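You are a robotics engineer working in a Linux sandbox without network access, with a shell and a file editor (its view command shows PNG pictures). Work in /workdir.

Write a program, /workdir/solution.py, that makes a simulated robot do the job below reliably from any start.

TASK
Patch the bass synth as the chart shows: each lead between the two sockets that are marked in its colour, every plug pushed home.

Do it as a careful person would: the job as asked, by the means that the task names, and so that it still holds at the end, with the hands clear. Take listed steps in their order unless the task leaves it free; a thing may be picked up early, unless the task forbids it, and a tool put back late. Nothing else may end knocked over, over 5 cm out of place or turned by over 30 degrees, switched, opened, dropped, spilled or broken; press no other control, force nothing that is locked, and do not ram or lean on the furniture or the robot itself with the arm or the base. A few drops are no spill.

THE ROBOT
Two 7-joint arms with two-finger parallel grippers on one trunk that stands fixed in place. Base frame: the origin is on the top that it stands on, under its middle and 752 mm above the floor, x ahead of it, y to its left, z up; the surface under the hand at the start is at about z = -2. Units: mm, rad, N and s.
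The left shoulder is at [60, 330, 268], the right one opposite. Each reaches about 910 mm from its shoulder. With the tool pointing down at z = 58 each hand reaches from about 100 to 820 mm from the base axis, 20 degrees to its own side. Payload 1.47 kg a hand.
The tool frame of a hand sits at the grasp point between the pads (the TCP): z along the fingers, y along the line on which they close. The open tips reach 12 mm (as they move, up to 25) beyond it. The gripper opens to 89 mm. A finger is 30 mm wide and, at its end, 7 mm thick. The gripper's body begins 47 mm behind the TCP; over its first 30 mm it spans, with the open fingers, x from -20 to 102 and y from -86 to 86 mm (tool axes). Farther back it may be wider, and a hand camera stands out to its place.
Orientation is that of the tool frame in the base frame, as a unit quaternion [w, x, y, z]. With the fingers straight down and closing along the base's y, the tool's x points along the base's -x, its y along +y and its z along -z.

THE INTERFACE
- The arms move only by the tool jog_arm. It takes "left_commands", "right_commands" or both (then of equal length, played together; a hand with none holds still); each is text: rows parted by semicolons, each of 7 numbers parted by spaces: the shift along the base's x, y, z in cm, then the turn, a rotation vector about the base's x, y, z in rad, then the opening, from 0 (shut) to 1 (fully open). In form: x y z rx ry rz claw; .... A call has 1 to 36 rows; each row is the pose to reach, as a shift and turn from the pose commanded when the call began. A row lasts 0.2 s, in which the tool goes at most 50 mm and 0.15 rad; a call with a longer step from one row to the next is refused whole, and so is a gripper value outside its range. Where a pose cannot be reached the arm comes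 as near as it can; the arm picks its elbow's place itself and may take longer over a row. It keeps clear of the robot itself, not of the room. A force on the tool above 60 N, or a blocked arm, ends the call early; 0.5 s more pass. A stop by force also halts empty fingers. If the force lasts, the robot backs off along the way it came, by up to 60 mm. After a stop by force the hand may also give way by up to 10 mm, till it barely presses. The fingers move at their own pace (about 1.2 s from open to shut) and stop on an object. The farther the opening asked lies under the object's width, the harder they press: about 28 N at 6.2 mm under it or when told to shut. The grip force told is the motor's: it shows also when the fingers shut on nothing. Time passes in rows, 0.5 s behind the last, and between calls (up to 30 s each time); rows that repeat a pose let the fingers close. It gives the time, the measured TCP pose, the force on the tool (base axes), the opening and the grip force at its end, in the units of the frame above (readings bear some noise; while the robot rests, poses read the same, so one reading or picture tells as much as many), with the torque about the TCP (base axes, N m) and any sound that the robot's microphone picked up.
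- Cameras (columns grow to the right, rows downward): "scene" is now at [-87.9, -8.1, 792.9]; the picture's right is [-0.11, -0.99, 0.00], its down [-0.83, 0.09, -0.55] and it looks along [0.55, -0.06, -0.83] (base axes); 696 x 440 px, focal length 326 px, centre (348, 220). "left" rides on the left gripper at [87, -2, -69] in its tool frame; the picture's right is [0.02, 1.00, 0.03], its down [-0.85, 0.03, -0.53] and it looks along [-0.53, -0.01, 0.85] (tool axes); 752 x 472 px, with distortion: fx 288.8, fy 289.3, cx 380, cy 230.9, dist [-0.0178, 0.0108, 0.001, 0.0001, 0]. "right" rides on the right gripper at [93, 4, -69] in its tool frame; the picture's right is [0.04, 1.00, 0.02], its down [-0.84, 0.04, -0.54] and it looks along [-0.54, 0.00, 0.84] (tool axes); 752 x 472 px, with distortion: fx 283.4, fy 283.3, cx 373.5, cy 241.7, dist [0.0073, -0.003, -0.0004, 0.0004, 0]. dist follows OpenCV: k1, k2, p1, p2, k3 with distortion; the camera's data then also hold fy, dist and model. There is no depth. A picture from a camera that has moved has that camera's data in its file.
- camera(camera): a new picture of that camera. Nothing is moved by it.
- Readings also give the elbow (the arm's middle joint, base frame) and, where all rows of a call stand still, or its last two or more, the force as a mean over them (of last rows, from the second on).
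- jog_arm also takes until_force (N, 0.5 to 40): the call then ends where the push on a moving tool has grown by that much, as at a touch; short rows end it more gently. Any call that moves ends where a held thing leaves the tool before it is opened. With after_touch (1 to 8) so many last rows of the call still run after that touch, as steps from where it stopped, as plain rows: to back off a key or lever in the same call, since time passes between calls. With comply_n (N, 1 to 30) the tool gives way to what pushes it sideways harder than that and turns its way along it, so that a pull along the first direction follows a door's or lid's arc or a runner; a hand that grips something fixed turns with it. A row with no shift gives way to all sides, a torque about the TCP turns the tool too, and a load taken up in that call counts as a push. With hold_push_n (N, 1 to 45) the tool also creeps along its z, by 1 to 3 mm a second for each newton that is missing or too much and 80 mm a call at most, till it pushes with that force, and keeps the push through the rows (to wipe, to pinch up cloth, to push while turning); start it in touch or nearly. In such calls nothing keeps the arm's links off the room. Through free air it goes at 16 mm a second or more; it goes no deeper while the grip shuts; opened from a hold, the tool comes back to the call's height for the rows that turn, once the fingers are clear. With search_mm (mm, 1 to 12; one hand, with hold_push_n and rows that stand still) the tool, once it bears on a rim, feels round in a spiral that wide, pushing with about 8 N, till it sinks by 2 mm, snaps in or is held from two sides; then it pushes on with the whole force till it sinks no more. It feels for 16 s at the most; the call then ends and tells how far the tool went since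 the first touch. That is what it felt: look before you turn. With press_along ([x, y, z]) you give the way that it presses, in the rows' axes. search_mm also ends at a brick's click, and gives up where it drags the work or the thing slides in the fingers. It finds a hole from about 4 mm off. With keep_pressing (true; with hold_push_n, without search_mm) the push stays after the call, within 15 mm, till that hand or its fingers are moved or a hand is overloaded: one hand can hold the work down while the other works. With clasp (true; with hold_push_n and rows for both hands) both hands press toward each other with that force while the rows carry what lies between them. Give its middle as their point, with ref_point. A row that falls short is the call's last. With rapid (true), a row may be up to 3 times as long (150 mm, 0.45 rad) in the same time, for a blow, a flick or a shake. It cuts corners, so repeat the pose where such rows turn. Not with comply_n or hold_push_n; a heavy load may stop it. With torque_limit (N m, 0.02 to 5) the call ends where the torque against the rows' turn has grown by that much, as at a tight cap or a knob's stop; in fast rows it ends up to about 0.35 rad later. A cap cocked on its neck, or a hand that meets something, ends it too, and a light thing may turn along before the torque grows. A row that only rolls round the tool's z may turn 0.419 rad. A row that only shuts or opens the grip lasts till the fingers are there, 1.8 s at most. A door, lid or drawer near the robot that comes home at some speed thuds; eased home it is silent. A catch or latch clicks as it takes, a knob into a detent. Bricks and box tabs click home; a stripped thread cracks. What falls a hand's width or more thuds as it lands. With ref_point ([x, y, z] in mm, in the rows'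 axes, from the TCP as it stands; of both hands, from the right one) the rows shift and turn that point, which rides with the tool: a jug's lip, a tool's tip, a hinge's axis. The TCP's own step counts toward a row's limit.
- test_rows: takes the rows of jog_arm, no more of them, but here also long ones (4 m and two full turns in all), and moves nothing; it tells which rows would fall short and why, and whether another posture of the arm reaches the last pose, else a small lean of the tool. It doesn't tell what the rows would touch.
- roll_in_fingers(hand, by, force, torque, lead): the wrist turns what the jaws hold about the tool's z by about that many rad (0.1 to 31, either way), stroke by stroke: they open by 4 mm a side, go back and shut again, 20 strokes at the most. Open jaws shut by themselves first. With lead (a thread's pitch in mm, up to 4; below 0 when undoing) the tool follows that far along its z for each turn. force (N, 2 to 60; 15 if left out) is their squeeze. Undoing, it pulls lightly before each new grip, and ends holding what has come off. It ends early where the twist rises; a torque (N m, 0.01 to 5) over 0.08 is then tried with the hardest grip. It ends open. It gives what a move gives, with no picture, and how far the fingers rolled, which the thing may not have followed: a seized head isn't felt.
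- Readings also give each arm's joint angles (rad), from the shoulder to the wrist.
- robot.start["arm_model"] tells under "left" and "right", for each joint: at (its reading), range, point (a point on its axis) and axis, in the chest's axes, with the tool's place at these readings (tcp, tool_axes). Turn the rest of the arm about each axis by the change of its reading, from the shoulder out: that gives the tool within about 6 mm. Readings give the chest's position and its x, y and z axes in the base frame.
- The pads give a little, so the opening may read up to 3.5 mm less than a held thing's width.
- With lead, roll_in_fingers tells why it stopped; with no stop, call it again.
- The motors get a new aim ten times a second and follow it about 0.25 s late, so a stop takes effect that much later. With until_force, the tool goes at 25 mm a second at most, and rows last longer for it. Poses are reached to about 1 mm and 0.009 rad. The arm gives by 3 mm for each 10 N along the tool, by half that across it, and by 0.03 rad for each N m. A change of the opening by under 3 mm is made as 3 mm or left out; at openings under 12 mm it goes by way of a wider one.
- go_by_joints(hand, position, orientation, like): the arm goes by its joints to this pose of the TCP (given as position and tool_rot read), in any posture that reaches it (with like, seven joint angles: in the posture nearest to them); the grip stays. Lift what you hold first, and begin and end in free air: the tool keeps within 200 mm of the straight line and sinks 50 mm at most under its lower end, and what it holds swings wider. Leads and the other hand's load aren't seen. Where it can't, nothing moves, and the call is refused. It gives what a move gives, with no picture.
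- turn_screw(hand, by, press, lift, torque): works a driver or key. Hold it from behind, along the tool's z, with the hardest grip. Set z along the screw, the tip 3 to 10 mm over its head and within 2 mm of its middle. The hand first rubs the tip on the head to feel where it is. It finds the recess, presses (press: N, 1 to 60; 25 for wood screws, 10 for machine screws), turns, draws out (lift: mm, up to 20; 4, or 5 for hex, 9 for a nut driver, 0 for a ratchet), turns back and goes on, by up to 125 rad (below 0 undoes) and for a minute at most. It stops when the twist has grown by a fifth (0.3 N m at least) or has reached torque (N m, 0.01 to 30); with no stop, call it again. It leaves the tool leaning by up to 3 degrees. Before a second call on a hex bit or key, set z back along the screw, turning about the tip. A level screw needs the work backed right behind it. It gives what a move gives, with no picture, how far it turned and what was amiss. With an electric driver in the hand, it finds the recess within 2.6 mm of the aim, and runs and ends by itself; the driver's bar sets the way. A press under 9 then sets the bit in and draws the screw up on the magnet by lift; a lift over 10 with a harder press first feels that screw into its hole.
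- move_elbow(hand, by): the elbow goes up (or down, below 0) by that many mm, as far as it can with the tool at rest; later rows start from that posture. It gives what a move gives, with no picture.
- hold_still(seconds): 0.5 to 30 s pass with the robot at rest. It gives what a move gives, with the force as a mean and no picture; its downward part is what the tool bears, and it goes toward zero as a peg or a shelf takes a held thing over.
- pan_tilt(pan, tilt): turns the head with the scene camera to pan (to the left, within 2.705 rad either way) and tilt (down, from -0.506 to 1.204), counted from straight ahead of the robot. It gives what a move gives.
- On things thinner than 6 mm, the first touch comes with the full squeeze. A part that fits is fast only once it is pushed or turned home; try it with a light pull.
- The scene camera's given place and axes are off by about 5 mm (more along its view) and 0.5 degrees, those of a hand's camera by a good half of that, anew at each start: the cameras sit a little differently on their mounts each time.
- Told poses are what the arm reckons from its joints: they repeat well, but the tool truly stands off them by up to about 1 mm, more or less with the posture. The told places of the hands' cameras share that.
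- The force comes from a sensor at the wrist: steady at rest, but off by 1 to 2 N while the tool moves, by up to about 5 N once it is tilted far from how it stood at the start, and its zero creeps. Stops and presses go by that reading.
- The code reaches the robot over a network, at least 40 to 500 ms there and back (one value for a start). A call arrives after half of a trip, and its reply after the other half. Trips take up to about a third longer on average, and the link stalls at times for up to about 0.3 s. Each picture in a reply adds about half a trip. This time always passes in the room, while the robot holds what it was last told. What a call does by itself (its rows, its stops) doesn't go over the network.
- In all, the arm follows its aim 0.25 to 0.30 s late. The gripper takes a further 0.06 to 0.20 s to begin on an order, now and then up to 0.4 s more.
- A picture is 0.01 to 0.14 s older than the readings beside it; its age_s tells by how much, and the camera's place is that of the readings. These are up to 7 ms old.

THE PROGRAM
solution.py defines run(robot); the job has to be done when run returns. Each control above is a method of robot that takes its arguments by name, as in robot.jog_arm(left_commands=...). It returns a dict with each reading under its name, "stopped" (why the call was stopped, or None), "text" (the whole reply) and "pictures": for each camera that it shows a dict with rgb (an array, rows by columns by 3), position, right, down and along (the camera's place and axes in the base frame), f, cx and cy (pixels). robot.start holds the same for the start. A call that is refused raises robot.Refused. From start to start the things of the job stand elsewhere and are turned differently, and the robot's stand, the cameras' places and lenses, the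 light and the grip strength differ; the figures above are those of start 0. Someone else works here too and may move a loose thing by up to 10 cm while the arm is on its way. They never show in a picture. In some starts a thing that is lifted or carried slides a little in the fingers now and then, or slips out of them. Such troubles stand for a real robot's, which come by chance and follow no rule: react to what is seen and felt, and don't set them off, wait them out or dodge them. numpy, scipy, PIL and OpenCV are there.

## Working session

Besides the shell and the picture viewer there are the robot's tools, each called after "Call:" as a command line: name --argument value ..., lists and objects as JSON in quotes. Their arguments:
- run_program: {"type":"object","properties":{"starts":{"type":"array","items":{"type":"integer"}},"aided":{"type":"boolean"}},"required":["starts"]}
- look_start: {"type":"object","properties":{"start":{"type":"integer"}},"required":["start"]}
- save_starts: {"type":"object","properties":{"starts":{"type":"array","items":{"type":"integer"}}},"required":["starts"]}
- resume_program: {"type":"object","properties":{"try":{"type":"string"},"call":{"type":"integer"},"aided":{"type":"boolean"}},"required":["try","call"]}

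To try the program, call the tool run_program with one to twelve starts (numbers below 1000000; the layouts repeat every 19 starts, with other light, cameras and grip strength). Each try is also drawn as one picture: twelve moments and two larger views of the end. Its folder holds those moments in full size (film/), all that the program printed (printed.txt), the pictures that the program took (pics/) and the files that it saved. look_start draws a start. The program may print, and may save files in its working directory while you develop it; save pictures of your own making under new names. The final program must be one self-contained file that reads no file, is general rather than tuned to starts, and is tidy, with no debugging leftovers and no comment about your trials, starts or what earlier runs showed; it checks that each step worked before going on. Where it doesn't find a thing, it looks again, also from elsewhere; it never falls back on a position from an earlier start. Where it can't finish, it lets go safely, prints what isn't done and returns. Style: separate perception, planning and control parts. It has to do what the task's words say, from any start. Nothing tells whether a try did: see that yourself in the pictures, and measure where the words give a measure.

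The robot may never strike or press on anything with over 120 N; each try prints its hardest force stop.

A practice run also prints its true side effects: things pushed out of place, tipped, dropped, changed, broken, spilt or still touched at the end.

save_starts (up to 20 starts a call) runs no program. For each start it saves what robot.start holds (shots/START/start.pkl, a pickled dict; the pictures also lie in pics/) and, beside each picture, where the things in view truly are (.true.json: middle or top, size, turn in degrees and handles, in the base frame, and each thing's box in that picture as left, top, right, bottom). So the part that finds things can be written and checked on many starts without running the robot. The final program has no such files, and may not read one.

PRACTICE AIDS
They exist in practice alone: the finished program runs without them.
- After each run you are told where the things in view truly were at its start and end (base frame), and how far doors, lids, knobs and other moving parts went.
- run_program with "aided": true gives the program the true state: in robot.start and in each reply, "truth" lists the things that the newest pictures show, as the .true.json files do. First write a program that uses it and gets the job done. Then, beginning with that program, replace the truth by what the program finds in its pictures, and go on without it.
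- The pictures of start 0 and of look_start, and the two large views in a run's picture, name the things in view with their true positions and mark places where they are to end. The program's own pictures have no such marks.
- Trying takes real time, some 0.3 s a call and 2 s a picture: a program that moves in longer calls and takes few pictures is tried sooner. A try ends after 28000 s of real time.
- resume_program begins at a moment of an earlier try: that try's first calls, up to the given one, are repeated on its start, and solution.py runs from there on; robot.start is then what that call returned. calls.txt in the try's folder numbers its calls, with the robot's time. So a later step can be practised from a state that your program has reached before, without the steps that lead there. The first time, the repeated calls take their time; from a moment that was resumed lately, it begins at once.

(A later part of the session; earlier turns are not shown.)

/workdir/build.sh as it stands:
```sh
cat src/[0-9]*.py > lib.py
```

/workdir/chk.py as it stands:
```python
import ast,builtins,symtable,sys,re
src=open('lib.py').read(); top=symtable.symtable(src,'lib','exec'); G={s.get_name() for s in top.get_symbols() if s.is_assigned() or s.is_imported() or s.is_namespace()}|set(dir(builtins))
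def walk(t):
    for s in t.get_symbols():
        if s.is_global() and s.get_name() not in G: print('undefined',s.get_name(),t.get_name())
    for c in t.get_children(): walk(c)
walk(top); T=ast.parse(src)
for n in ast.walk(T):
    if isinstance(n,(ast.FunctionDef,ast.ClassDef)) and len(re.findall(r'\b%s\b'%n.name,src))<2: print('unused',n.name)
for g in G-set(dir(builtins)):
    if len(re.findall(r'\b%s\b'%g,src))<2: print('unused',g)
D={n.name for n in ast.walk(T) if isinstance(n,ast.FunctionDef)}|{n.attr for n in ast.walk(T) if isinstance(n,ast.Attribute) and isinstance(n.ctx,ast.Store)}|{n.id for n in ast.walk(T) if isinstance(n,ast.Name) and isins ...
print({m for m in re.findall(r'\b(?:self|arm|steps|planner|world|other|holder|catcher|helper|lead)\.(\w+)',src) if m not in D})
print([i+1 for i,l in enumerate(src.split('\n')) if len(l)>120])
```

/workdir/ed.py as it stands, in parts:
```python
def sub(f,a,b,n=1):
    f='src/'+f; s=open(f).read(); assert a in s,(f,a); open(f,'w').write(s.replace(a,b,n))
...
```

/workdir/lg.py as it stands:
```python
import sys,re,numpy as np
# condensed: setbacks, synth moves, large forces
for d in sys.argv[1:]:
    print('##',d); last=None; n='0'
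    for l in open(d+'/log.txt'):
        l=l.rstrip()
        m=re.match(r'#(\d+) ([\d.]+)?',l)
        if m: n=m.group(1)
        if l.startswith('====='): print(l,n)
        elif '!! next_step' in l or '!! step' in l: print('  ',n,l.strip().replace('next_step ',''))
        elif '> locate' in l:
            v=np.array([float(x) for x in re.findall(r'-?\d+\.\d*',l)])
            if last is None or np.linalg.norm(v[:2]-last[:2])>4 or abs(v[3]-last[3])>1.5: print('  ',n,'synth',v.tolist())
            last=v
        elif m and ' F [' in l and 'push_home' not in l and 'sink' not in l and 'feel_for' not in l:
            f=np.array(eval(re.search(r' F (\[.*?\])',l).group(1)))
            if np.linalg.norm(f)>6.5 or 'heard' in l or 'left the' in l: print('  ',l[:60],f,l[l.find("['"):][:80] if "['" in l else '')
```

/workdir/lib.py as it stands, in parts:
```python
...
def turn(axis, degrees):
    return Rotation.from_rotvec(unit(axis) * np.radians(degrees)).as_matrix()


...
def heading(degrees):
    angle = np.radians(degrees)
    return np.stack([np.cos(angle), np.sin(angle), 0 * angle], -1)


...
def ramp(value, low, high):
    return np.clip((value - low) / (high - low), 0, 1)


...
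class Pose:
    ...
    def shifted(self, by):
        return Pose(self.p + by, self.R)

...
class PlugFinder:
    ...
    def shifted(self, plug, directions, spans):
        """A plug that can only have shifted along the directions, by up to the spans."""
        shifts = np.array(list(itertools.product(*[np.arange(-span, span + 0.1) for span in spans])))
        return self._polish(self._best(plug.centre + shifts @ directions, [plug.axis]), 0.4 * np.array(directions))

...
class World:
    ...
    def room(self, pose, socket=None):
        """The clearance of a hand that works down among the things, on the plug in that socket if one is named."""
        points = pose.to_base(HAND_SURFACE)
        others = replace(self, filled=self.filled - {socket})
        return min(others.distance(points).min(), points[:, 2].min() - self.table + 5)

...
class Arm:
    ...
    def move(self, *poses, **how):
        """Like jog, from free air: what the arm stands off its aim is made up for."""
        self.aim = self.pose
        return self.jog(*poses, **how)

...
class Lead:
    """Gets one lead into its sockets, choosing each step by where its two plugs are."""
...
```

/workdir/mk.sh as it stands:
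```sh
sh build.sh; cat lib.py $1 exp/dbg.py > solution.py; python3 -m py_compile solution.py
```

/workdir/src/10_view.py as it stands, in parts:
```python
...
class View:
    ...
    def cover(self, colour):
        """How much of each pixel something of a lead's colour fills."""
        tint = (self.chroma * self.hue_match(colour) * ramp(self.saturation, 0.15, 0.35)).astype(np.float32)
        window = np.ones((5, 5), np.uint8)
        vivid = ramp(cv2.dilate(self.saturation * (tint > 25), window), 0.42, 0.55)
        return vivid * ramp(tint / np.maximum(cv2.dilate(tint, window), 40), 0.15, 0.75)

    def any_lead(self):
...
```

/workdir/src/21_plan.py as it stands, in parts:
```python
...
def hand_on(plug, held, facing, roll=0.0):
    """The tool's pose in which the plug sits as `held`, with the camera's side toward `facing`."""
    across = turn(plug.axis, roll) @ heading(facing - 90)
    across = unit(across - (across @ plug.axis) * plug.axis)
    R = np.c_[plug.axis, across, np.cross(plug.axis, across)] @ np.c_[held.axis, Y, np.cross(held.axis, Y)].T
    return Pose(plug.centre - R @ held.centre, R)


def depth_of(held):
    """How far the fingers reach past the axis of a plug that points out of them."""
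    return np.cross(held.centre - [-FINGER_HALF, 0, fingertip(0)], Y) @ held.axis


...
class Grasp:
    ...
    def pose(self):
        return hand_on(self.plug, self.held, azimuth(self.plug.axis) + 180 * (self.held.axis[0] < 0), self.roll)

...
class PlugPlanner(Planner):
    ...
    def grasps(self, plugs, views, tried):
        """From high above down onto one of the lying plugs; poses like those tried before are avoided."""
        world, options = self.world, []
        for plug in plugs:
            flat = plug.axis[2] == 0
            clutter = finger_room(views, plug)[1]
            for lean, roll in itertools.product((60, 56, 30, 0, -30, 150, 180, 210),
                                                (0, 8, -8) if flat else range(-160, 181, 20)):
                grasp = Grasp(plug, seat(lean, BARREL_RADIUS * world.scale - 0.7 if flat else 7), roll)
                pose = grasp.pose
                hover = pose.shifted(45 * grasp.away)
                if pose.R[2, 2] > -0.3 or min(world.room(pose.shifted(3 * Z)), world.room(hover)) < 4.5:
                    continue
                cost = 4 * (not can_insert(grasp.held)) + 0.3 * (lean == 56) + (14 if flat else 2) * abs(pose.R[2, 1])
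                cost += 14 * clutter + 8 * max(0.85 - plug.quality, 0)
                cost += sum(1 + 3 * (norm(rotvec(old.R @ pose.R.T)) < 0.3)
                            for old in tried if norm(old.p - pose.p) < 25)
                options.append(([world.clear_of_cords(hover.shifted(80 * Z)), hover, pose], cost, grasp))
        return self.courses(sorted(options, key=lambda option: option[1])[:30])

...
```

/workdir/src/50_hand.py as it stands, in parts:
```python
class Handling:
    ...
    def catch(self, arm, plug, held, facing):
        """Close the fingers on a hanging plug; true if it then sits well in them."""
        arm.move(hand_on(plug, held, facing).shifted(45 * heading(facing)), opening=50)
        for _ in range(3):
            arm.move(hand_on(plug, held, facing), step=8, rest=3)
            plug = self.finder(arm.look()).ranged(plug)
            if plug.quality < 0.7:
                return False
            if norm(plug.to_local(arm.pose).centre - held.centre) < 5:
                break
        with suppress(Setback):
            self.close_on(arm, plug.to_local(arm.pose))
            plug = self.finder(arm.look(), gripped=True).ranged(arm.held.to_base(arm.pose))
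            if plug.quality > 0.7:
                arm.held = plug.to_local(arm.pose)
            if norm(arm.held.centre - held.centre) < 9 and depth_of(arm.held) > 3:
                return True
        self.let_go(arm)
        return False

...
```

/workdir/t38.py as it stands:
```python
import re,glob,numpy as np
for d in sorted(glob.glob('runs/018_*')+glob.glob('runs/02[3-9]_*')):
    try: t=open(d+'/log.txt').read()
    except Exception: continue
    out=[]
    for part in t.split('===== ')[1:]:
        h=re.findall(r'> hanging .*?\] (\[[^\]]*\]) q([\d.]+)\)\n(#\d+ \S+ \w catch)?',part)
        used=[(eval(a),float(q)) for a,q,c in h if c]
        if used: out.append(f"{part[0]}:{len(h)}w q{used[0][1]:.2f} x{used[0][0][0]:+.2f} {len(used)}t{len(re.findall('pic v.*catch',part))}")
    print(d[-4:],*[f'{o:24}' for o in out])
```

```bash
cd /workdir && cat > e.py <<'E'
from ed import *
sub('10_view.py','''        return vivid * ramp(tint / np.maximum(cv2.dilate(tint, window), 40), 0.15, 0.75)
''','''        full = np.maximum(cv2.dilate(tint, window), 0.8 * cv2.dilate(tint, np.ones((15, 15), np.uint8)))
        return vivid * ramp(tint / np.maximum(full, 40), 0.15, 0.75)
''')
sub('21_plan.py','''def depth_of(held):''','''def hand_round(plug, held, facing):
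    """Like hand_on, for a hanging plug; where its cord bends toward the hand's back, the hand is canted to miss it."""
    way = heading(facing)
    cant = np.copysign(14 * ramp(plug.axis @ way, 0.04, 0.07), plug.axis @ np.cross(Z, way))
    return hand_on(replace(plug, axis=turn(way, cant) @ plug.axis), held, facing)


def depth_of(held):''')
sub('50_hand.py','arm.move(hand_on(plug, held, facing).shifted(45','arm.move(hand_round(plug, held, facing).shifted(45')
sub('50_hand.py','arm.move(hand_on(plug, held, facing), step=8, rest=3)','arm.move(hand_round(plug, held, facing), step=8, rest=3)')
sub('21_plan.py','''                if pose.R[2, 2] > -0.3 or min(world.room(pose.shifted(3 * Z)), world.room(hover)) < 4.5:
                    continue
''','''                if pose.R[2, 2] > -0.3 or (room := min(world.room(pose.shifted(3 * Z)), world.room(hover))) < 1:
                    continue
''')
sub('21_plan.py','''cost += 14 * clutter + 8 * max(0.85 - plug.quality, 0)''','''cost += 14 * clutter + 8 * max(0.85 - plug.quality, 0) + 6 * ramp(room, 4.5, 2)''')
E
python3 e.py; grep -n "cover\|any_lead" src/*.py; cat src/11_panel.py src/12_chart.py; cat exp/e10.py
```

```text
src/10_view.py:74:    def cover(self, colour):
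src/10_view.py:82:    def any_lead(self):
src/10_view.py:83:        return np.max([self.cover(colour) for colour in HUES], 0)
src/11_panel.py:110:    return points[view.sample(view.cover(colour) * view.open * thin * (view.saturation > 0.58), points) > 0.9]
src/13_plugs.py:48:        self.layers = [cv2.GaussianBlur(view.cover(colour), (0, 0), 0.8) for view in views]
src/13_plugs.py:132:        mask = (view.cover(self.colour) * view.open > 0.5).astype(np.uint8)
src/13_plugs.py:159:    return view.sample(view.open, points).min() > 0.5 and view.sample(view.any_lead(), points).mean() < 0.3
src/13_plugs.py:165:    leads, choices = [view.any_lead() for view in views], []
src/13_plugs.py:169:        covered = np.min([view.sample(layer, points) for view, layer in zip(views, leads)], 0)
src/13_plugs.py:170:        choices.append((drawback + covered.mean(), opening))
src/20_kin.py:59:        """Centres of the balls of LINK_RADII that cover the arm; the last four are the shoulder's housing."""


def find_synth(view, z):
    """A rough pose of the synth from its two rows of bright rings, taken to lie at height z."""
    step = 1.5
    grid = level_grid(np.array([500.0, 0.0, z]), 480, step)
    white = view.sample(view.white, grid)
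    radius = step * np.hypot(*np.mgrid[-10:11, -10:11])
    disc, rim = (cv2.filter2D(white, -1, k / k.sum()) for k in (radius < 8.5, abs(radius - 13) < 1.5))
    response = (disc - rim) / (disc + rim + 30)
    response *= cv2.erode(view.sample(view.open, grid), np.ones((9, 9), np.uint8))
    spots = grid[tuple(peaks(response, 0.12, 8)[:80].T)][:, :2]
    if len(spots) < 12:
        return None

    def sample(layer, points):
        return read_pixels(layer, (points[..., 1::-1] - grid[0, 0, 1::-1]) / step)

    tree, best, best_score = cKDTree(spots), None, 0.0
    rings = SOCKET_VU @ [1, 1j]
    for a, b in itertools.permutations(spots @ [1, 1j], 2):
        factor = (b - a) / (rings[3] - rings[0])
        if not 0.82 < abs(factor) < 1.2:
            continue
        for first in range(4):
            guess = a + (rings - rings[first]) * factor
            miss, nearest = tree.query(np.c_[guess.real, guess.imag])
            hit = miss < 5
            if hit.sum() < 11 or not (hit[[0, 7]].any() and hit[[6, 13]].any()):
                continue
            slope, offset = np.polyfit(rings[hit], spots[nearest[hit]] @ [1, 1j], 1)
            synth = Synth(np.array([offset.real, offset.imag, z]), np.angle(slope, deg=True), abs(slope))
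            row = synth.point(np.linspace(KNOB_VU[0], KNOB_VU[-1], 2 * len(KNOB_VU) - 1), 12)
            shades = np.log(sample(disc, view.at_height(view.pixel(row), z)) + 10)
            knobs = np.median(np.minimum(shades[:-1:2], shades[2::2]) - shades[1::2])
            score = sample(response, synth.point(SOCKET_VU)).sum() + knobs
            if score > best_score and knobs > 0.45:
                best, best_score = synth, score
    return best


def measure_rings(view, synth):
    """The pixels of the middles of those socket rings that show whole, by socket index."""
    spokes = heading(np.arange(0, 360, 10))
    radii = synth.scale * np.arange(6.0, 12.6, 0.1)
    found = {}
    for index, centre in enumerate(synth.point(SOCKET_VU)):
        near = level_grid(centre, 9, 1.0).reshape(-1, 1, 3)
        inner, outer = (view.sample(view.white, near + r * synth.scale * spokes).mean(1) for r in (7, 11.5))
        centre = near[np.argmax(inner - outer), 0]
        for _ in range(3):
            points = centre + spokes[:, None] * radii[:, None]
            fall = -ndimage.gaussian_filter1d(view.sample(view.white, points), 5, axis=1, order=1, mode="nearest")
            edge = radii[fall.argmax(1)]
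            design = np.c_[spokes[:, :2], np.ones(len(spokes))]
            fit = np.linalg.lstsq(design, edge, rcond=None)[0]
            centre = centre + [fit[0], fit[1], 0]
        is_round = np.std(edge - design @ fit) < 0.35 and abs(fit[2] / synth.scale - RING_RADIUS) < 1
        if is_round and view.sample(view.open, points).min() > 0.5:
            found[index] = view.pixel(centre)
    return found


def fit_survey(views, synth):
    """Solve for the synth's pose and scale together with the hand cameras' seats."""
    calibrations = {side: Calibration() for side in SIDES}
    spread = np.array([3.0, 3.0, 3.0, 0.3, 0.3, 0.3])
    for _ in range(2):
        seen = [(view, rings) for view in views if len(rings := measure_rings(view, synth)) >= 6]
        if any(sum(view.side == side for view, _ in seen) < 3 for side in SIDES):
            raise Setback("the sockets did not show in enough pictures")

        def errors(x):
            points = Synth(x[:3], x[3], x[4]).point(SOCKET_VU)
            seats = dict(zip(SIDES, x[5:17].reshape(2, 6)))
            parts = [seat / spread for seat in seats.values()] + [x[17:] / 0.4]
            for (view, rings), sag in zip(seen, x[17:].reshape(-1, 3)):
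                camera = Calibration(seats[view.side]).correct(view.told).shifted(sag)
                parts.append((view.pixel(points[list(rings)], camera) - list(rings.values())).ravel() / 0.2)
            return np.concatenate(parts)

        start = np.r_[synth.origin, synth.yaw, synth.scale, np.zeros(12 + 3 * len(seen))]
        x = least_squares(errors, least_squares(errors, start, x_scale="jac").x, loss="soft_l1", x_scale="jac").x
        synth = Synth(x[:3], x[3], x[4])
        for side, seat in zip(SIDES, x[5:17].reshape(2, 6)):
            own = [view for view, _ in seen if view.side == side]
            calibrations[side] = Calibration(seat, white_balance(own, synth), lead_hues(own, synth))
        for view in views:
            view.calibrate(calibrations[view.side])
    return synth, calibrations


def white_balance(views, synth):
    """Channel gains that make the sockets' rings grey."""
    points = synth.point(SOCKET_VU)[:, None] + 6.5 * synth.scale * heading(np.arange(0, 360, 30))
    colours = np.concatenate([np.stack([view.sample(view.rgb[..., k], points).ravel() for k in range(3)], 1)
                              for view in views])
    colours = colours[(colours.max(1) < 245) & (colours.min(1) > 70)]
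    if len(colours) < 20:
        return np.ones(3)
    return np.median(colours.mean(1, keepdims=True) / colours, 0)


def lead_points(view, colour, synth):
    """Points of the table beside the synth where something thin shows in a lead's colour."""
    points = level_grid(synth.point([-60, 0], -CASE_HEIGHT), 480, 2).reshape(-1, 3)
    v = synth.frame.to_local(points)[:, 0]
    points = points[(synth.outside(points) > 60) & (-200 < v) & (v < 80)]
    thin = cv2.morphologyEx(view.chroma, cv2.MORPH_TOPHAT, np.ones((21, 21), np.uint8)) > 50
    return points[view.sample(view.cover(colour) * view.open * thin * (view.saturation > 0.58), points) > 0.9]


def lead_hues(views, synth):
    """The hues in which a camera shows the leads that lie beside the synth."""
    hues = dict(HUES)
    for colour, usual in HUES.items():
        offs = []
        for view in views:
            columns, rows = view.pixel(lead_points(view, colour, synth)).round().astype(int).T
            offs += list(wrap(view.hue[rows, columns] - usual))
        if len(offs) > 30:
            hues[colour] = usual + float(np.clip(np.median(offs), -9, 9))
    return hues


class PanelPrint:
    """The look of the panel's rings and lettering, by which the synth is found again after it has moved."""

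    STEP = 2.0
    PLACES = np.stack(np.meshgrid(np.arange(-88, 63, STEP), np.arange(-142, 143, STEP), indexing="ij"), -1)

    def __init__(self, views, synth):
        points = synth.point(self.PLACES)
        shots = np.array([self._lettering(view, points, 1.0) for view in views])
        shots[:, 0] /= np.maximum(np.percentile(shots[:, 0] * shots[:, 1], 97, axis=(1, 2), keepdims=True), 20)
        self.look = np.ma.median(np.ma.masked_where(shots[:, 1] < 0.5, shots[:, 0]), 0).filled(0).astype(np.float32)

    @staticmethod
    def _layers(view, blur):
        plain = cv2.erode(view.open * (view.chroma < 45), np.ones((5, 5), np.uint8))
        bright = cv2.morphologyEx(view.white, cv2.MORPH_TOPHAT, np.ones((45, 45), np.uint8))
        return cv2.GaussianBlur(bright, (0, 0), blur), plain

    def _lettering(self, view, points, blur):
        return [view.sample(layer, points) for layer in self._layers(view, blur)]

    def locate(self, views, synth):
        """The synth as it stands now and how well its print matches there, from 0 to 1."""
        near, match = self._refine(views, synth)
        if match < 0.8:
            far, far_match = self._refine(views, self._search(views, synth))
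            if far_match > max(match + 0.1, 0.72):
                return far, far_match
        return near, match

    def _refine(self, views, synth):
        places, look = self.PLACES.reshape(-1, 2)[::3], cv2.GaussianBlur(self.look, (0, 0), 0.6).ravel()[::3]
        parts = []
        for view in views:
            bright, plain = self._layers(view, 1.2)
            points = synth.point(places)
            shown = (view.sample(plain, points) > 0.5) & (unit(view.camera.p - points)[:, 2] > 0.36)
            if shown.sum() > 150:
                parts.append((view, bright, places[shown], unit(look[shown] - look[shown].mean())))
        if not parts:
            return synth, 0.0

        def placed(x):
            return Synth(np.r_[x[:2], synth.origin[2]], x[2], synth.scale)

        def score(placings):
            matches = []
            for view, bright, shown, wanted in parts:
                seen = view.sample(bright, np.array([placed(x).point(shown) for x in placings]))
                matches.append(unit(seen - seen.mean(1, keepdims=True)) @ wanted)
            return np.average(matches, 0, [len(part[2]) for part in parts])

        best, match = climb(score, np.r_[synth.origin[:2], synth.yaw], [1.2, 1.2, 0.5], 5)
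        return placed(best), match

    def _search(self, views, synth):
        best, best_match = synth, 0.0
        look = cv2.GaussianBlur(self.look, (0, 0), 1.2)
        ticks = np.arange(-330, 331, self.STEP)
        places = np.stack(np.meshgrid(ticks, ticks, indexing="ij"), -1)
        layers = [np.multiply(*self._layers(view, 1.0)) for view in views]
        for twist in range(-24, 25, 3):
            turned = Synth(synth.origin, synth.yaw + twist, synth.scale)
            seen = np.max([view.sample(layer, turned.point(places)) for view, layer in zip(views, layers)], 0)
            seen = cv2.GaussianBlur(seen, (0, 0), 1.2)
            seen += 6 * (np.indices(seen.shape).sum(0) % 2)
            _, match, _, (col, row) = cv2.minMaxLoc(cv2.matchTemplate(seen, look, cv2.TM_CCOEFF_NORMED))
            if match > best_match:
                origin = turned.point(places[row, col] - self.PLACES[0, 0])
                best, best_match = Synth(origin, turned.yaw, synth.scale), match
        return best


@dataclass
class Chart:
    """The chart's board (x to its right, y up, z out of its face) and each colour's sockets."""
    frame: Pose
    pitch: float
    patch: dict

    @property
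    def drawing(self):
        """Points all over the coloured part."""
        return self.frame.to_base(level_grid(0, 1, 0.1).reshape(-1, 3) * [3.7, 1.25, 0] * self.pitch)

    def partner(self, socket):
        """The other socket of the same colour."""
        return next(pair[pair.index(socket) - 1] for pair in self.patch.values() if socket in pair)

    def distance(self, points):
        local = self.frame.to_local(points)
        beside = corner_distance(abs(local[..., 0]) - 4.5 * self.pitch, local[..., 1] - 4.7 * self.pitch)
        return corner_distance(beside, abs(local[..., 2] + 2) - 2)


def find_chart_dots(view):
    """The pixels of the chart's 14 socket dots in the order of SOCKETS, from an upright picture."""
    paper = cv2.morphologyEx(cv2.blur(view.white, (3, 3)), cv2.MORPH_CLOSE, np.ones((41, 41), np.uint8))
    ink = (view.white < 0.72 * paper) & (view.open > 0)
    thickness = cv2.distanceTransform(ink.astype(np.uint8), cv2.DIST_L2, cv2.DIST_MASK_PRECISE)
    spokes = heading(np.arange(0, 360, 15))[:, :2]
    dots = []
    for row, col in peaks(cv2.GaussianBlur(thickness, (0, 0), 1), 1.7, 9):
        around = np.array([col, row]) + spokes * (max(thickness[row, col], 5) + 5)
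        blank = (read_pixels(view.white, around) > 0.6 * paper[row, col])
        blank &= read_pixels(view.saturation, around) < 0.35
        solid = view.saturation[row, col] > 0.5 and thickness[row, col] > 3.5
        hole = view.white[row, col] + view.chroma[row, col] < 0.4 * paper[row, col] and thickness[row, col] < 9
        if blank.mean() > 0.6 and paper[row, col] > 70 and (solid or hole):
            dots.append((col, row, solid))
    if len(dots) < 14:
        return None
    dots, solid = np.array(dots, float)[:, :2], np.array(dots)[:, 2] > 0
    tree, rows = cKDTree(dots), set()
    for a, b in itertools.permutations(dots, 2):
        span = b - a
        if span[0] < max(100, 1.2 * abs(span[1])):
            continue
        for depth_ratio in np.geomspace(0.6, 1.66, 15):
            share = np.arange(7) / (np.arange(7) + depth_ratio * np.arange(6, -1, -1))
            miss, nearest = tree.query(a + share[:, None] * span)
            if miss.max() < 5 and solid[nearest].sum() >= 4:
                rows.add(tuple(nearest))
    plan = np.array(SOCKETS, float)[:, ::-1]
    for upper, lower in itertools.permutations(rows, 2):
        grid = dots[list(upper + lower)]
        if not set(upper) & set(lower) and grid[:7, 1].mean() < grid[7:, 1].mean():
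            fitted = cv2.perspectiveTransform(plan[None], cv2.findHomography(plan, grid)[0])[0]
            if norm(fitted - grid).max() < 3.5:
                return fitted
    return None


def read_patch(view, dots):
    """Each colour's pair of sockets, or None if the dots don't pair up."""
    inside = dots[:, None] + 3 * heading(np.arange(0, 360, 45))[:, :2]
    inks = np.stack([read_pixels(view.rgb[..., k], inside).mean(1) for k in range(3)], 1) * view.gains
    hue, saturation, value = cv2.cvtColor(inks[None], cv2.COLOR_RGB2HSV)[0].T
    marked = np.flatnonzero((saturation > 0.4) & (saturation * value > 35))
    names = 2 * list(HUES)
    pairs = {}
    for dot, name in zip(*linear_sum_assignment(wrap(hue[marked, None] - [HUES[n] for n in names]) ** 2)):
        pairs.setdefault(names[name], []).append(marked[dot])
    if not pairs or any(len(pair) != 2 or abs(wrap(np.ptp(hue[pair]))) > 9 for pair in pairs.values()):
        return None
    return {colour: [SOCKETS[k] for k in pair] for colour, pair in pairs.items()}


def fit_chart(views, dots, patch):
    """The chart as a board that stands level and has its dots where the pictures show them."""
    plan = np.array([[col - 3, 0.5 - row, 0] for row, col in SOCKETS])

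    def frame(x):
        return Pose(x[:3], turn(Z, x[3]) @ turn(X, x[4]))

    def errors(x):
        points = frame(x).to_base(plan * [x[5], x[6], 0])
        return (np.array([view.pixel(points) for view in views]) - dots).ravel()

    rough = np.array([triangulate(views, pixels) for pixels in zip(*dots)])
    step = (rough[6] - rough[0]) / 6
    x = least_squares(errors, np.r_[rough.mean(0), azimuth(step), 70, norm(step), norm(step)], loss="soft_l1").x
    return Chart(frame(x), x[5], patch)


def read_chart(views):
    """The chart, once two pictures from different places agree on it."""
    seen = [(view, dots, read_patch(view, dots)) for view in views if (dots := find_chart_dots(view)) is not None]
    for (one, _, patch), (other, _, other_patch) in itertools.combinations(seen, 2):
        if patch and patch == other_patch and norm(one.camera.p - other.camera.p) > 50:
            return fit_chart(*zip(*[(view, dots) for view, dots, read in seen if read == patch]), patch)
    return None
Lead.SETBACKS=6
_p7=Lead.patch
def after(self):
    if getattr(self,'once',0): return
    self.once=1
    _p7(self)
    scene(self.arms[0].robot,'after')
Lead.patch=after
_ph=Handling.push_home; _pr=Arm.press; SKIP=[0]
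def push_home(self,*a):
    SKIP[0]=self.colour=='blue'
    return _ph(self,*a)
Handling.push_home=push_home
def press(self,h,f,s):
    return False if SKIP[0] and f==32 else _pr(self,h,f,s)
Arm.press=press
```

```bash
cd /workdir && diff -r src_old6 src; sh build.sh; python3 chk.py; awk 'length>120' lib.py; cat simall.sh; ls runs | tail -3
```

```text
diff -r src_old6/10_view.py src/10_view.py
79c79,80
<         return vivid * ramp(tint / np.maximum(cv2.dilate(tint, window), 40), 0.15, 0.75)
---
>         full = np.maximum(cv2.dilate(tint, window), 0.8 * cv2.dilate(tint, np.ones((15, 15), np.uint8)))
>         return vivid * ramp(tint / np.maximum(full, 40), 0.15, 0.75)
diff -r src_old6/12_chart.py src/12_chart.py
77a78,94
> def fit_chart(views, dots, patch):
>     """The chart as a board that stands level and has its dots where the pictures show them."""
>     plan = np.array([[col - 3, 0.5 - row, 0] for row, col in SOCKETS])
> 
>     def frame(x):
>         return Pose(x[:3], turn(Z, x[3]) @ turn(X, x[4]))
> 
>     def errors(x):
>         points = frame(x).to_base(plan * [x[5], x[6], 0])
>         return (np.array([view.pixel(points) for view in views]) - dots).ravel()
> 
>     rough = np.array([triangulate(views, pixels) for pixels in zip(*dots)])
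>     step = (rough[6] - rough[0]) / 6
>     x = least_squares(errors, np.r_[rough.mean(0), azimuth(step), 70, norm(step), norm(step)], loss="soft_l1").x
>     return Chart(frame(x), x[5], patch)
> 
> 
81c98
<     for (one, dots, patch), (other, other_dots, other_patch) in itertools.combinations(seen, 2):
---
>     for (one, _, patch), (other, _, other_patch) in itertools.combinations(seen, 2):
83,87c100
<             points = np.array([triangulate([one, other], pair) for pair in zip(dots, other_dots)])
<             design = [[1, col - 3, 0.5 - row] for row, col in SOCKETS]
<             origin, right, up = np.linalg.lstsq(design, points, rcond=None)[0]
<             out = unit(np.cross(right, up))
<             return Chart(Pose(origin, np.c_[unit(right), np.cross(out, unit(right)), out]), norm(right), patch)
---
>             return fit_chart(*zip(*[(view, dots) for view, dots, read in seen if read == patch]), patch)
diff -r src_old6/20_kin.py src/20_kin.py
212c212
<         effort += 1.5 * ramp(clearance, 45, 5) + np.interp(housing, [-20, -4, 6, 20], [8, 3.6, 0.6, 0])
---
>         effort += 1.5 * ramp(clearance, 45, 5) + np.interp(housing, [-20, 0, 11, 22], [8, 3.6, 0.6, 0])
234c234
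<         risk += shortfall(housing, 0) / 2 + shortfall(world.headroom(hand), 15) / 8
---
>         risk += shortfall(housing, 8) / 3 + shortfall(world.headroom(hand), 15) / 8
diff -r src_old6/21_plan.py src/21_plan.py
18a19,25
> def hand_round(plug, held, facing):
>     """Like hand_on, for a hanging plug; where its cord bends toward the hand's back, the hand is canted to miss it."""
>     way = heading(facing)
>     cant = np.copysign(14 * ramp(plug.axis @ way, 0.04, 0.07), plug.axis @ np.cross(Z, way))
>     return hand_on(replace(plug, axis=turn(way, cant) @ plug.axis), held, facing)
> 
> 
96c103
<                 if pose.R[2, 2] > -0.3 or min(world.room(pose.shifted(3 * Z)), world.room(hover)) < 4.5:
---
>                 if pose.R[2, 2] > -0.3 or (room := min(world.room(pose.shifted(3 * Z)), world.room(hover))) < 1:
99c106
<                 cost += 14 * clutter + 8 * max(0.85 - plug.quality, 0)
---
>                 cost += 14 * clutter + 8 * max(0.85 - plug.quality, 0) + 6 * ramp(room, 4.5, 2)
diff -r src_old6/50_hand.py src/50_hand.py
140c140
<         arm.move(hand_on(plug, held, facing).shifted(45 * heading(facing)), opening=50)
---
>         arm.move(hand_round(plug, held, facing).shifted(45 * heading(facing)), opening=50)
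142c142
<             arm.move(hand_on(plug, held, facing), step=8, rest=3)
---
>             arm.move(hand_round(plug, held, facing), step=8, rest=3)
set()
[]
# simall.sh from to
sh build.sh; export NOBUILD=1
python3 sim.py $(seq $1 2 $2) > v/s1.txt 2>&1 & python3 sim.py $(seq $(($1+1)) 2 $2) > v/s2.txt 2>&1; wait
sort -n v/s1.txt v/s2.txt | sed 's/the right arm found no way/R-noway/g; s/the left arm found no way/L-noway/g' | cut -c1-${3:-330}
023_start2029
023_start2030
023_start2031
```

```bash
cd /workdir && timeout 400 python3 sim.py 55 17 2>&1 | cut -c1-400
cat > exp/e11.py <<'E'
Lead.SETBACKS=5
_po=patching_order
def patching_order(patch): return [c for c in _po(patch) if c in ('yellow','green','red')]
def inspect(*a): pass
E
sh mk.sh exp/e11.py
```

```text
55 OK 347c 1183s cpu12 110MB y:setdown=-1@set_down
17 OK 341c 1177s cpu11 111MB y:setdown=-1@set_down
```

Call:
run_program --starts '[2029,381,388,389,391,2028]'

```text
start 2029: the program ran to its end; ended at 708 s after 366 calls; force stops 0; side effects: none; picture: runs/024_start2029/film.png
truly, at the start (base frame, mm): red patch lead middle [538.0, -371.0, -2.0]; red jack plug middle [434.0, -445.0, 0.0], turned -68.0 degrees; red jack plug middle [418.0, -407.0, 0.0], turned -68.0 degrees; yellow patch lead middle [512.0, -244.0, -4.0]; yellow jack plug middle [386.0, -259.0, 0.0], turned -95.0 degrees; yellow jack plug middle [389.0, -218.0, 0.0], turned -96.0 degrees; green patch lead middle [553.0, -308.0, -2.0]; green jack plug middle [434.0, -354.0, 0.0], turned -81.0 degrees; green jack plug middle [428.0, -314.0, 0.0], turned -81.0 degrees; blue patch lead middle [301.0, 295.0, -4.0]; blue jack plug middle [361.0, 182.0, 0.0], turned 16.0 degrees; blue jack plug middle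 [321.0, 171.0, 0.0], turned 14.0 degrees; orange patch lead middle [398.0, 362.0, -4.0]; orange jack plug middle [435.0, 240.0, 0.0], turned 5.0 degrees; orange jack plug middle [393.0, 236.0, 0.0], turned 3.0 degrees; purple patch lead middle [549.0, 352.0, -4.0]
truly, at the end (base frame, mm): red patch lead middle [564.0, -78.0, 163.0]; red jack plug middle [537.0, -114.0, 56.0], turned 21.0 degrees; yellow patch lead middle [616.0, -92.0, 170.0]; yellow jack plug middle [587.0, -35.0, 56.0], turned -44.0 degrees; yellow jack plug middle [591.0, -110.0, 56.0], turned 54.0 degrees; green patch lead middle [573.0, -47.0, 151.0]; green jack plug middle [582.0, 40.0, 56.0], turned -69.0 degrees; green jack plug middle [532.0, -39.0, 56.0], turned 15.0 degrees; blue patch lead middle [301.0, 295.0, -4.0]; blue jack plug middle [361.0, 182.0, 0.0], turned 16.0 degrees; blue jack plug middle [321.0, 171.0, 0.0], turned 14.0 degrees; orange patch lead middle [398.0, 362.0, -4.0]; orange jack plug middle [435.0, 240.0, 0.0], turned 5.0 degrees; orange jack plug middle [393.0, 236.0, 0.0], turned 3.0 degrees; purple patch lead middle [549.0, 352.0, -4.0]; purple jack plug middle [533.0, 226.0, 0.0], turned -19.0 degrees
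All leads are patched.
real 1401 s, cpu 20 s, 256 MB

start 381: the program ran to its end; ended at 797 s after 368 calls; force stops 0; side effects: none; picture: runs/024_start381/film.png
truly, at the start (base frame, mm): red patch lead middle [496.0, -439.0, -6.0]; red jack plug middle [377.0, -389.0, -2.0], turned -124.0 degrees; red jack plug middle [400.0, -356.0, -2.0], turned -125.0 degrees; yellow patch lead middle [512.0, -193.0, -6.0]; yellow jack plug middle [386.0, -225.0, -2.0], turned -88.0 degrees; yellow jack plug middle [385.0, -184.0, -2.0], turned -89.0 degrees; green patch lead middle [523.0, -294.0, -6.0]; green jack plug middle [395.0, -302.0, -2.0], turned -98.0 degrees; green jack plug middle [400.0, -261.0, -2.0], turned -100.0 degrees; blue patch lead middle [355.0, 409.0, -6.0]; blue jack plug middle [385.0, 284.0, -2.0], turned 2.0 degrees; blue jack plug middle [344.0, 282.0, -2.0], turned 0.0 degrees; orange patch lead middle [436.0, 420.0, -6.0]; orange jack plug middle [461.0, 293.0, -2.0], turned 0.0 degrees; orange jack plug middle [420.0, 293.0, -2.0], turned -2.0 degrees; purple patch lead middle [559.0, 393.0, -6.0]
truly, at the end (base frame, mm): red patch lead middle [544.0, -19.0, 156.0]; red jack plug middle [478.0, -78.0, 57.0], turned 36.0 degrees; red jack plug middle [498.0, 39.0, 57.0], turned -55.0 degrees; yellow patch lead middle [580.0, -76.0, 163.0]; yellow jack plug middle [548.0, -10.0, 57.0], turned -55.0 degrees; yellow jack plug middle [534.0, -87.0, 57.0], turned 55.0 degrees; green patch lead middle [574.0, 8.0, 157.0]; green jack plug middle [492.0, 0.0, 57.0], turned 35.0 degrees; green jack plug middle [561.0, 68.0, 57.0], turned -84.0 degrees; blue patch lead middle [355.0, 409.0, -6.0]; blue jack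 plug middle [385.0, 284.0, -2.0], turned 2.0 degrees; blue jack plug middle [344.0, 282.0, -2.0], turned 0.0 degrees; orange patch lead middle [436.0, 420.0, -6.0]; orange jack plug middle [461.0, 293.0, -2.0], turned 0.0 degrees; orange jack plug middle [420.0, 293.0, -2.0], turned -2.0 degrees; purple patch lead middle [559.0, 393.0, -6.0]
All leads are patched.
real 1416 s, cpu 17 s, 249 MB

start 388: the program ran to its end; ended at 715 s after 355 calls; force stops 0; side effects: none; picture: runs/024_start388/film.png
truly, at the start (base frame, mm): red patch lead middle [549.0, -287.0, 3.0]; red jack plug middle [420.0, -290.0, 6.0], turned -101.0 degrees; red jack plug middle [428.0, -249.0, 6.0], turned -102.0 degrees; yellow patch lead middle [575.0, -89.0, 3.0]; yellow jack plug middle [447.0, -98.0, 6.0], turned -98.0 degrees; yellow jack plug middle [453.0, -58.0, 6.0], turned -99.0 degrees; green patch lead middle [543.0, -166.0, 3.0]; green jack plug middle [416.0, -186.0, 6.0], turned -93.0 degrees; green jack plug middle [419.0, -144.0, 6.0], turned -95.0 degrees; blue patch lead middle [368.0, 547.0, 2.0]; blue jack plug middle [373.0, 419.0, 6.0], turned -9.0 degrees; blue jack plug middle [332.0, 425.0, 6.0], turned -11.0 degrees; orange patch lead middle [417.0, 537.0, 5.0]; orange jack plug middle [452.0, 414.0, 6.0], turned 4.0 degrees; orange jack plug middle [412.0, 411.0, 6.0], turned 4.0 degrees; purple patch lead middle [622.0, 493.0, 3.0]
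truly, at the end (base frame, mm): red patch lead middle [505.0, 98.0, 168.0]; red jack plug middle [446.0, 38.0, 64.0], turned 36.0 degrees; red jack plug middle [462.0, 152.0, 64.0], turned -54.0 degrees; yellow patch lead middle [538.0, 42.0, 175.0]; yellow jack plug middle [512.0, 106.0, 64.0], turned -57.0 degrees; yellow jack plug middle [501.0, 30.0, 64.0], turned 54.0 degrees; green patch lead middle [543.0, 127.0, 158.0]; green jack plug middle [457.0, 114.0, 64.0], turned 37.0 degrees; green jack plug middle [523.0, 182.0, 64.0], turned -65.0 degrees; blue patch lead middle [368.0, 547.0, 2.0]; blue jack plug middle [373.0, 419.0, 6.0], turned -9.0 degrees; blue jack plug middle [332.0, 425.0, 6.0], turned -11.0 degrees; orange patch lead middle [417.0, 537.0, 5.0]; orange jack plug middle [452.0, 414.0, 6.0], turned 4.0 degrees; orange jack plug middle [412.0, 411.0, 6.0], turned 4.0 degrees; purple patch lead middle [622.0, 493.0, 3.0]
All leads are patched.
real 1354 s, cpu 16 s, 248 MB

start 389: the program ran to its end; ended at 861 s after 367 calls; force stops 0; side effects: none; picture: runs/024_start389/film.png
truly, at the start (base frame, mm): red patch lead middle [425.0, -356.0, 0.0]; red jack plug middle [313.0, -419.0, 3.0], turned -69.0 degrees; red jack plug middle [298.0, -382.0, 3.0], turned -69.0 degrees; yellow patch lead middle [506.0, -272.0, 1.0]; yellow jack plug middle [381.0, -236.0, 3.0], turned -121.0 degrees; yellow jack plug middle [402.0, -200.0, 3.0], turned -122.0 degrees; green patch lead middle [520.0, -319.0, 1.0]; green jack plug middle [392.0, -328.0, 3.0], turned -98.0 degrees; green jack plug middle [396.0, -290.0, 3.0], turned -96.0 degrees; blue patch lead middle [350.0, 341.0, 0.0]; blue jack plug middle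 [401.0, 223.0, 3.0], turned 12.0 degrees; blue jack plug middle [360.0, 214.0, 3.0], turned 9.0 degrees; orange patch lead middle [471.0, 388.0, 0.0]; orange jack plug middle [484.0, 260.0, 3.0], turned -6.0 degrees; orange jack plug middle [444.0, 264.0, 3.0], turned -7.0 degrees; purple patch lead middle [553.0, 380.0, 0.0]
truly, at the end (base frame, mm): red patch lead middle [547.0, -89.0, 168.0]; red jack plug middle [522.0, -12.0, 63.0], turned -23.0 degrees; red jack plug middle [503.0, -129.0, 63.0], turned 34.0 degrees; yellow patch lead middle [576.0, -129.0, 178.0]; yellow jack plug middle [572.0, -60.0, 63.0], turned -42.0 degrees; green patch lead middle [590.0, -45.0, 169.0]; green jack plug middle [516.0, -51.0, 63.0], turned 23.0 degrees; green jack plug middle [584.0, 18.0, 63.0], turned -62.0 degrees; blue patch lead middle [350.0, 341.0, 0.0]; blue jack plug middle [401.0, 223.0, 3.0], turned 12.0 degrees; blue jack plug middle [360.0, 214.0, 3.0], turned 9.0 degrees; orange patch lead middle [471.0, 388.0, 0.0]; orange jack plug middle [484.0, 260.0, 3.0], turned -6.0 degrees; orange jack plug middle [444.0, 264.0, 3.0], turned -7.0 degrees; purple patch lead middle [553.0, 380.0, 0.0]; purple jack plug middle [587.0, 255.0, 3.0], turned 4.0 degrees
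All leads are patched.
real 1545 s, cpu 22 s, 256 MB

start 391: the program ran to its end; ended at 903 s after 410 calls; force stops 0; side effects: none; picture: runs/024_start391/film.png
truly, at the start (base frame, mm): red patch lead middle [543.0, -577.0, -5.0]; red jack plug middle [416.0, -574.0, -1.0], turned -103.0 degrees; red jack plug middle [425.0, -534.0, -1.0], turned -104.0 degrees; yellow patch lead middle [513.0, -379.0, -5.0]; yellow jack plug middle [387.0, -393.0, -1.0], turned -96.0 degrees; yellow jack plug middle [391.0, -352.0, -1.0], turned -97.0 degrees; green patch lead middle [487.0, -447.0, -4.0]; green jack plug middle [361.0, -467.0, -1.0], turned -93.0 degrees; green jack plug middle [363.0, -425.0, -1.0], turned -94.0 degrees; blue patch lead middle [362.0, 190.0, -5.0]; blue jack plug middle [384.0, 64.0, -1.0], turned -2.0 degrees; blue jack plug middle [343.0, 66.0, -1.0], turned -3.0 degrees; orange patch lead middle [445.0, 240.0, -4.0]; orange jack plug middle [460.0, 114.0, -1.0], turned -3.0 degrees; orange jack plug middle [419.0, 116.0, -1.0], turned -5.0 degrees; purple patch lead middle [509.0, 214.0, -4.0]
truly, at the end (base frame, mm): red patch lead middle [464.0, -249.0, 157.0]; red jack plug middle [447.0, -162.0, 55.0], turned -55.0 degrees; red jack plug middle [427.0, -273.0, 55.0], turned 11.0 degrees; yellow patch lead middle [508.0, -298.0, 137.0]; yellow jack plug middle [494.0, -209.0, 55.0], turned -57.0 degrees; yellow jack plug middle [480.0, -283.0, 55.0], turned 7.0 degrees; green patch lead middle [476.0, -217.0, 150.0]; green jack plug middle [507.0, -134.0, 55.0], turned -86.0 degrees; green jack plug middle [440.0, -199.0, 55.0], turned 12.0 degrees; blue patch lead middle [362.0, 190.0,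 -5.0]; blue jack plug middle [384.0, 64.0, -1.0], turned -2.0 degrees; blue jack plug middle [343.0, 66.0, -1.0], turned -3.0 degrees; orange patch lead middle [445.0, 240.0, -4.0]; orange jack plug middle [460.0, 114.0, -1.0], turned -3.0 degrees; orange jack plug middle [419.0, 116.0, -1.0], turned -5.0 degrees; purple patch lead middle [509.0, 214.0, -4.0]
All leads are patched.
real 1743 s, cpu 21 s, 241 MB

start 2028: the program ran to its end; ended at 802 s after 382 calls; force stops 0; side effects: none; picture: runs/024_start2028/film.png
truly, at the start (base frame, mm): red patch lead middle [455.0, -397.0, 2.0]; red jack plug middle [329.0, -369.0, 6.0], turned -114.0 degrees; red jack plug middle [346.0, -331.0, 6.0], turned -116.0 degrees; yellow patch lead middle [577.0, -183.0, 4.0]; yellow jack plug middle [451.0, -208.0, 6.0], turned -91.0 degrees; yellow jack plug middle [452.0, -167.0, 6.0], turned -92.0 degrees; green patch lead middle [487.0, -165.0, 2.0]; green jack plug middle [363.0, -198.0, 6.0], turned -87.0 degrees; green jack plug middle [361.0, -156.0, 6.0], turned -88.0 degrees; blue patch lead middle [368.0, 459.0, 2.0]; blue jack plug middle [380.0, 331.0, 6.0], turned -7.0 degrees; blue jack plug middle [338.0, 336.0, 6.0], turned -8.0 degrees; orange patch lead middle [437.0, 436.0, 3.0]; orange jack plug middle [461.0, 310.0, 6.0], turned -1.0 degrees; orange jack plug middle [420.0, 311.0, 6.0], turned -2.0 degrees; purple patch lead middle [570.0, 447.0, 2.0]
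truly, at the end (base frame, mm): red patch lead middle [539.0, 26.0, 176.0]; red jack plug middle [496.0, -39.0, 63.0], turned 34.0 degrees; red jack plug middle [507.0, 75.0, 63.0], turned -50.0 degrees; yellow patch lead middle [593.0, -4.0, 178.0]; yellow jack plug middle [551.0, -44.0, 63.0], turned 20.0 degrees; yellow jack plug middle [558.0, 32.0, 63.0], turned -49.0 degrees; green patch lead middle [524.0, 49.0, 181.0]; green jack plug middle [565.0, 108.0, 63.0], turned -93.0 degrees; green jack plug middle [503.0, 37.0, 63.0], turned 46.0 degrees; blue patch lead middle [368.0, 459.0, 2.0]; blue jack plug middle [380.0, 331.0, 6.0], turned -7.0 degrees; blue jack plug middle [338.0, 336.0, 6.0], turned -8.0 degrees; orange patch lead middle [437.0, 436.0, 3.0]; orange jack plug middle [461.0, 310.0, 6.0], turned -1.0 degrees; orange jack plug middle [420.0, 311.0, 6.0], turned -2.0 degrees; purple patch lead middle [570.0, 447.0, 2.0]
All leads are patched.
real 1481 s, cpu 21 s, 248 MB
```

```bash
cd /workdir && python3 t38.py | tail -6; python3 lg.py runs/024_*; for d in runs/024_*; do echo $d $(grep -c snap $d/log.txt) $(grep -c '!!' $d/log.txt) taps $(grep -c 'feel_for_hole' $d/log.txt); done; ls runs/024_start391 | grep -v pkl; grep -il "touch" runs/024_*/*.txt runs/024_*/*.json 2>/dev/null | head
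```

```text
2028 y:2w q0.85 x-0.05 1t2    g:7w q0.87 x-0.05 2t7    r:2w q0.89 x-0.04 1t2   
2029 y:3w q0.84 x-0.15 1t2    g:2w q0.91 x-0.11 1t2    r:2w q0.91 x-0.15 1t2   
t381 y:2w q0.94 x-0.09 1t2    g:2w q0.94 x+0.01 1t2    r:2w q0.94 x-0.04 1t2   
t388 y:2w q0.94 x-0.12 1t2    g:2w q0.96 x+0.01 1t2    r:4w q0.95 x-0.04 1t2   
t389 y:3w q0.94 x-0.11 1t2    g:2w q0.94 x-0.00 1t2    r:2w q0.94 x+0.03 1t2   
t391 y:2w q0.95 x-0.11 1t2    g:2w q0.96 x-0.07 1t2    r:2w q0.96 x-0.11 1t2   
## runs/024_start2028
===== yellow 30
   35 synth [534.8, 70.8, 57.9, -5.4, 0.94]
===== green 139
===== red 272
## runs/024_start2029
===== yellow 31
   35 synth [557.4, 0.7, 50.5, 3.5, 0.92]
===== green 142
===== red 248
## runs/024_start381
===== yellow 29
   34 synth [526.8, 33.5, 52.4, -9.8, 0.96]
===== green 140
===== red 251
## runs/024_start388
===== yellow 28
   33 synth [490.3, 147.2, 59.5, -8.0, 0.97]
===== green 141
===== red 244
## runs/024_start389
===== yellow 30
   36 synth [550.2, -17.2, 57.4, -9.0, 0.95]
===== green 144
===== red 253
## runs/024_start391
===== yellow 27
   33 synth [473.1, -166.9, 50.1, -10.0, 0.95]
   95 !! the plug jams
===== green 173
===== red 296
runs/024_start2028 6 0 taps 62
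runs/024_start2029 6 0 taps 51
runs/024_start381 6 0 taps 65
runs/024_start388 6 0 taps 64
runs/024_start389 6 0 taps 48
runs/024_start391 6 2 taps 72
calls.txt
film
film.png
log.txt
pics
printed.txt
solution.py
v0096_setback_scene.png
```

```bash
cd /workdir && awk '/^#60 /,/^#125 /' runs/024_start391/log.txt | cut -c1-230; echo; awk '/===== green/,/ bring_over/' runs/024_start2028/log.txt | grep -A70 -m1 'watch' | grep -v "pic v" | cut -c1-170
```

```text
#167 381.3 l watch<hand_over [353.8, 18.9, 386.6] F [0.3, -0.7, -0.1] w 88.8   
   > hanging [480.   36.  302.9] = Plug([486.4  27.  292.5] [-0.05, -0.02, -1.0] q0.87)
#169 383.4 l watch<hand_over [377.5, 116.5, 386.0] F [-0.2, -0.6, 1.0] w 88.8   
   > hanging [480.   36.  302.9] = Plug([485.8  27.1 292.4] [-0.05, -0.01, -1.0] q0.87)
#171 385.8 l catch<hand_over [427.5, 33.9, 306.1] F [0.4, -0.6, 0.4] w 50.0   
#172 388.4 l catch<hand_over [472.9, 29.4, 306.8] F [0.0, -0.6, 0.6] w 50.0   
   > shifted [-2.  -0.9] q0.79
#174 390.5 l catch<hand_over [486.8, 29.1, 304.2] F [0.1, -0.7, 0.5] w 50.0   
   > shifted [-2.8 -1.7] q0.93
#176 392.7 l catch<hand_over [496.1, 30.2, 304.2] F [0.2, -0.5, 0.5] w 50.0   
   > shifted [-3.3 -1.5] q0.89
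#178 394.8 l grip<pinch<close_on [496.1, 29.6, 304.3] F [0.1, -0.7, 0.6] w 13.2   
   > shifted [ 0.5 -0.3] q0.92
#180 396.9 l grip<let_go<catch [496.0, 29.6, 304.3] F [0.0, -0.6, 0.5] w 21.3   
#181 399.2 l hand_over [377.1, 116.8, 386.4] F [0.1, -0.7, 1.1] w 88.8   
#183 401.0 l watch<hand_over [354.7, 17.4, 386.3] F [0.0, -0.6, 0.3] w 88.8   
   > hanging [480.   36.  302.9] = Plug([455.1  28.7 311.3] [0.55, -0.05, -0.84] q0.49)
#185 403.2 l watch<hand_over [376.7, 117.3, 385.8] F [0.2, -1.0, 0.8] w 88.8   
   > hanging [480.   36.  302.9] = Plug([488.6  29.4 293.4] [0.01, -0.06, -1.0] q0.67)
#187 405.1 l watch<hand_over [354.3, 17.3, 386.3] F [0.1, -0.4, 0.2] w 88.8   
   > hanging [480.   36.  302.9] = Plug([489.6  28.9 291.5] [-0.11, 0.02, -0.99] q0.85)
#189 407.1 l watch<hand_over [377.1, 116.9, 386.4] F [0.2, -0.8, 0.8] w 88.8   
   > hanging [480.   36.  302.9] = Plug([484.1  28.8 292.6] [-0.07, 0.0, -1.0] q0.85)
#191 409.0 l watch<hand_over [354.5, 17.4, 386.5] F [0.6, -0.9, 0.1] w 88.8   
   > hanging [480.   36.  302.9] = Plug([484.7  28.3 292.5] [-0.07, 0.0, -1.0] q0.85)
#193 411.1 l catch<hand_over [423.9, 37.9, 306.1] F [0.2, -0.8, 1.2] w 50.0   
#194 413.6 l catch<hand_over [469.6, 32.9, 305.4] F [0.0, -0.6, 1.1] w 50.0   
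   > shifted [ 0.9 -0.2] q0.99
#196 415.5 l catch<hand_over [475.0, 32.4, 303.5] F [0.0, -0.5, 1.0] w 50.0   
   > shifted [ 0.1 -0. ] q1.00
#198 417.7 l grip<pinch<close_on [474.9, 32.3, 303.6] F [-0.2, -0.6, 1.0] w 13.2   
   > shifted [0.3 0. ] q0.92
   > shifted [0.4 0.4] q0.90
#201 429.6 r glide [622.2, -90.9, 558.7] F [-0.5, -0.1, -1.0] w 13.2  {'until_force': 4.0} 
   > travel = Course(cost 0.3 None q [ 0.2  0.  -0.   1.5  0.9  1.  -1.1] z [ 0.4  0.8 -0.5])
#202 433.0 l glide [429.7, 44.1, 256.0] F [-0.1, -0.4, 0.3] w 13.2 other [577.4, -79.8, 511.5] [-0.3, 0.0, -0.7]  {'until_force': 4.0} 
   > travel = Course(cost 0.1 174.62 q [ 0.6 -0.3  0.1  2.5 -0.6  0.6 -2. ] z [ 0.6 -0.1 -0.8])
   > shifted [-0.4 -1. ] q0.96
   > locate = [Synth([535.   71.4  57.9] -5.5) 0.94]
#204 440.3 l insert [489.5, 37.3, 119.7] F [0.3, -0.4, 0.4] w 13.2 other [637.1, -85.8, 374.4] [-0.3, 0.3, -0.9]  {'until_force': 4.0} 
#205 441.9 l feel_for_hole<insert [491.0, 38.4, 114.8] F [0.0, -0.3, 0.2] w 13.2   
#206 443.1 l press<feel_for_hole<insert [491.0, 38.5, 113.5] F [0.0, -0.7, 0.0] w 13.2   
#207 444.3 l press<feel_for_hole<insert [491.1, 38.5, 111.1] F [0.2, -0.4, 0.1] w 13.2   
#208 445.4 l press<feel_for_hole<insert [491.2, 38.0, 109.8] F [0.8, -1.0, 1.0] w 13.2   
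#209 446.5 l press<feel_for_hole<insert [491.7, 37.7, 108.0] F [1.5, -1.5, 0.4] w 13.2   
#210 447.7 l press<feel_for_hole<insert [491.7, 37.8, 106.3] F [0.7, -1.0, 0.3] w 13.2   
#211 448.8 l press<sink<insert [491.8, 37.5, 102.7] F [0.3, -0.8, 0.6] w 13.2 M [0.11, 0.0, 0.06]   
#212 449.9 l press<sink<insert [491.8, 37.7, 98.8] F [0.6, -0.6, 1.8] w 13.2 M [0.08, 0.07, 0.03]   
#213 451.1 l press<sink<insert [491.9, 37.6, 94.9] F [0.2, -0.3, 3.1] w 13.2 M [0.08, 0.04, 0.04]   
#214 452.0 l insert [492.0, 37.6, 94.9] F [0.7, -0.7, 1.1] w 13.2   
#215 453.4 l grip<let_go<insert [491.9, 37.7, 94.8] F [0.1, -0.4, 0.5] w 21.3   
#216 454.8 l take_hold<push_home [494.1, 37.3, 102.2] F [0.3, -0.4, -0.3] w 21.3   
```

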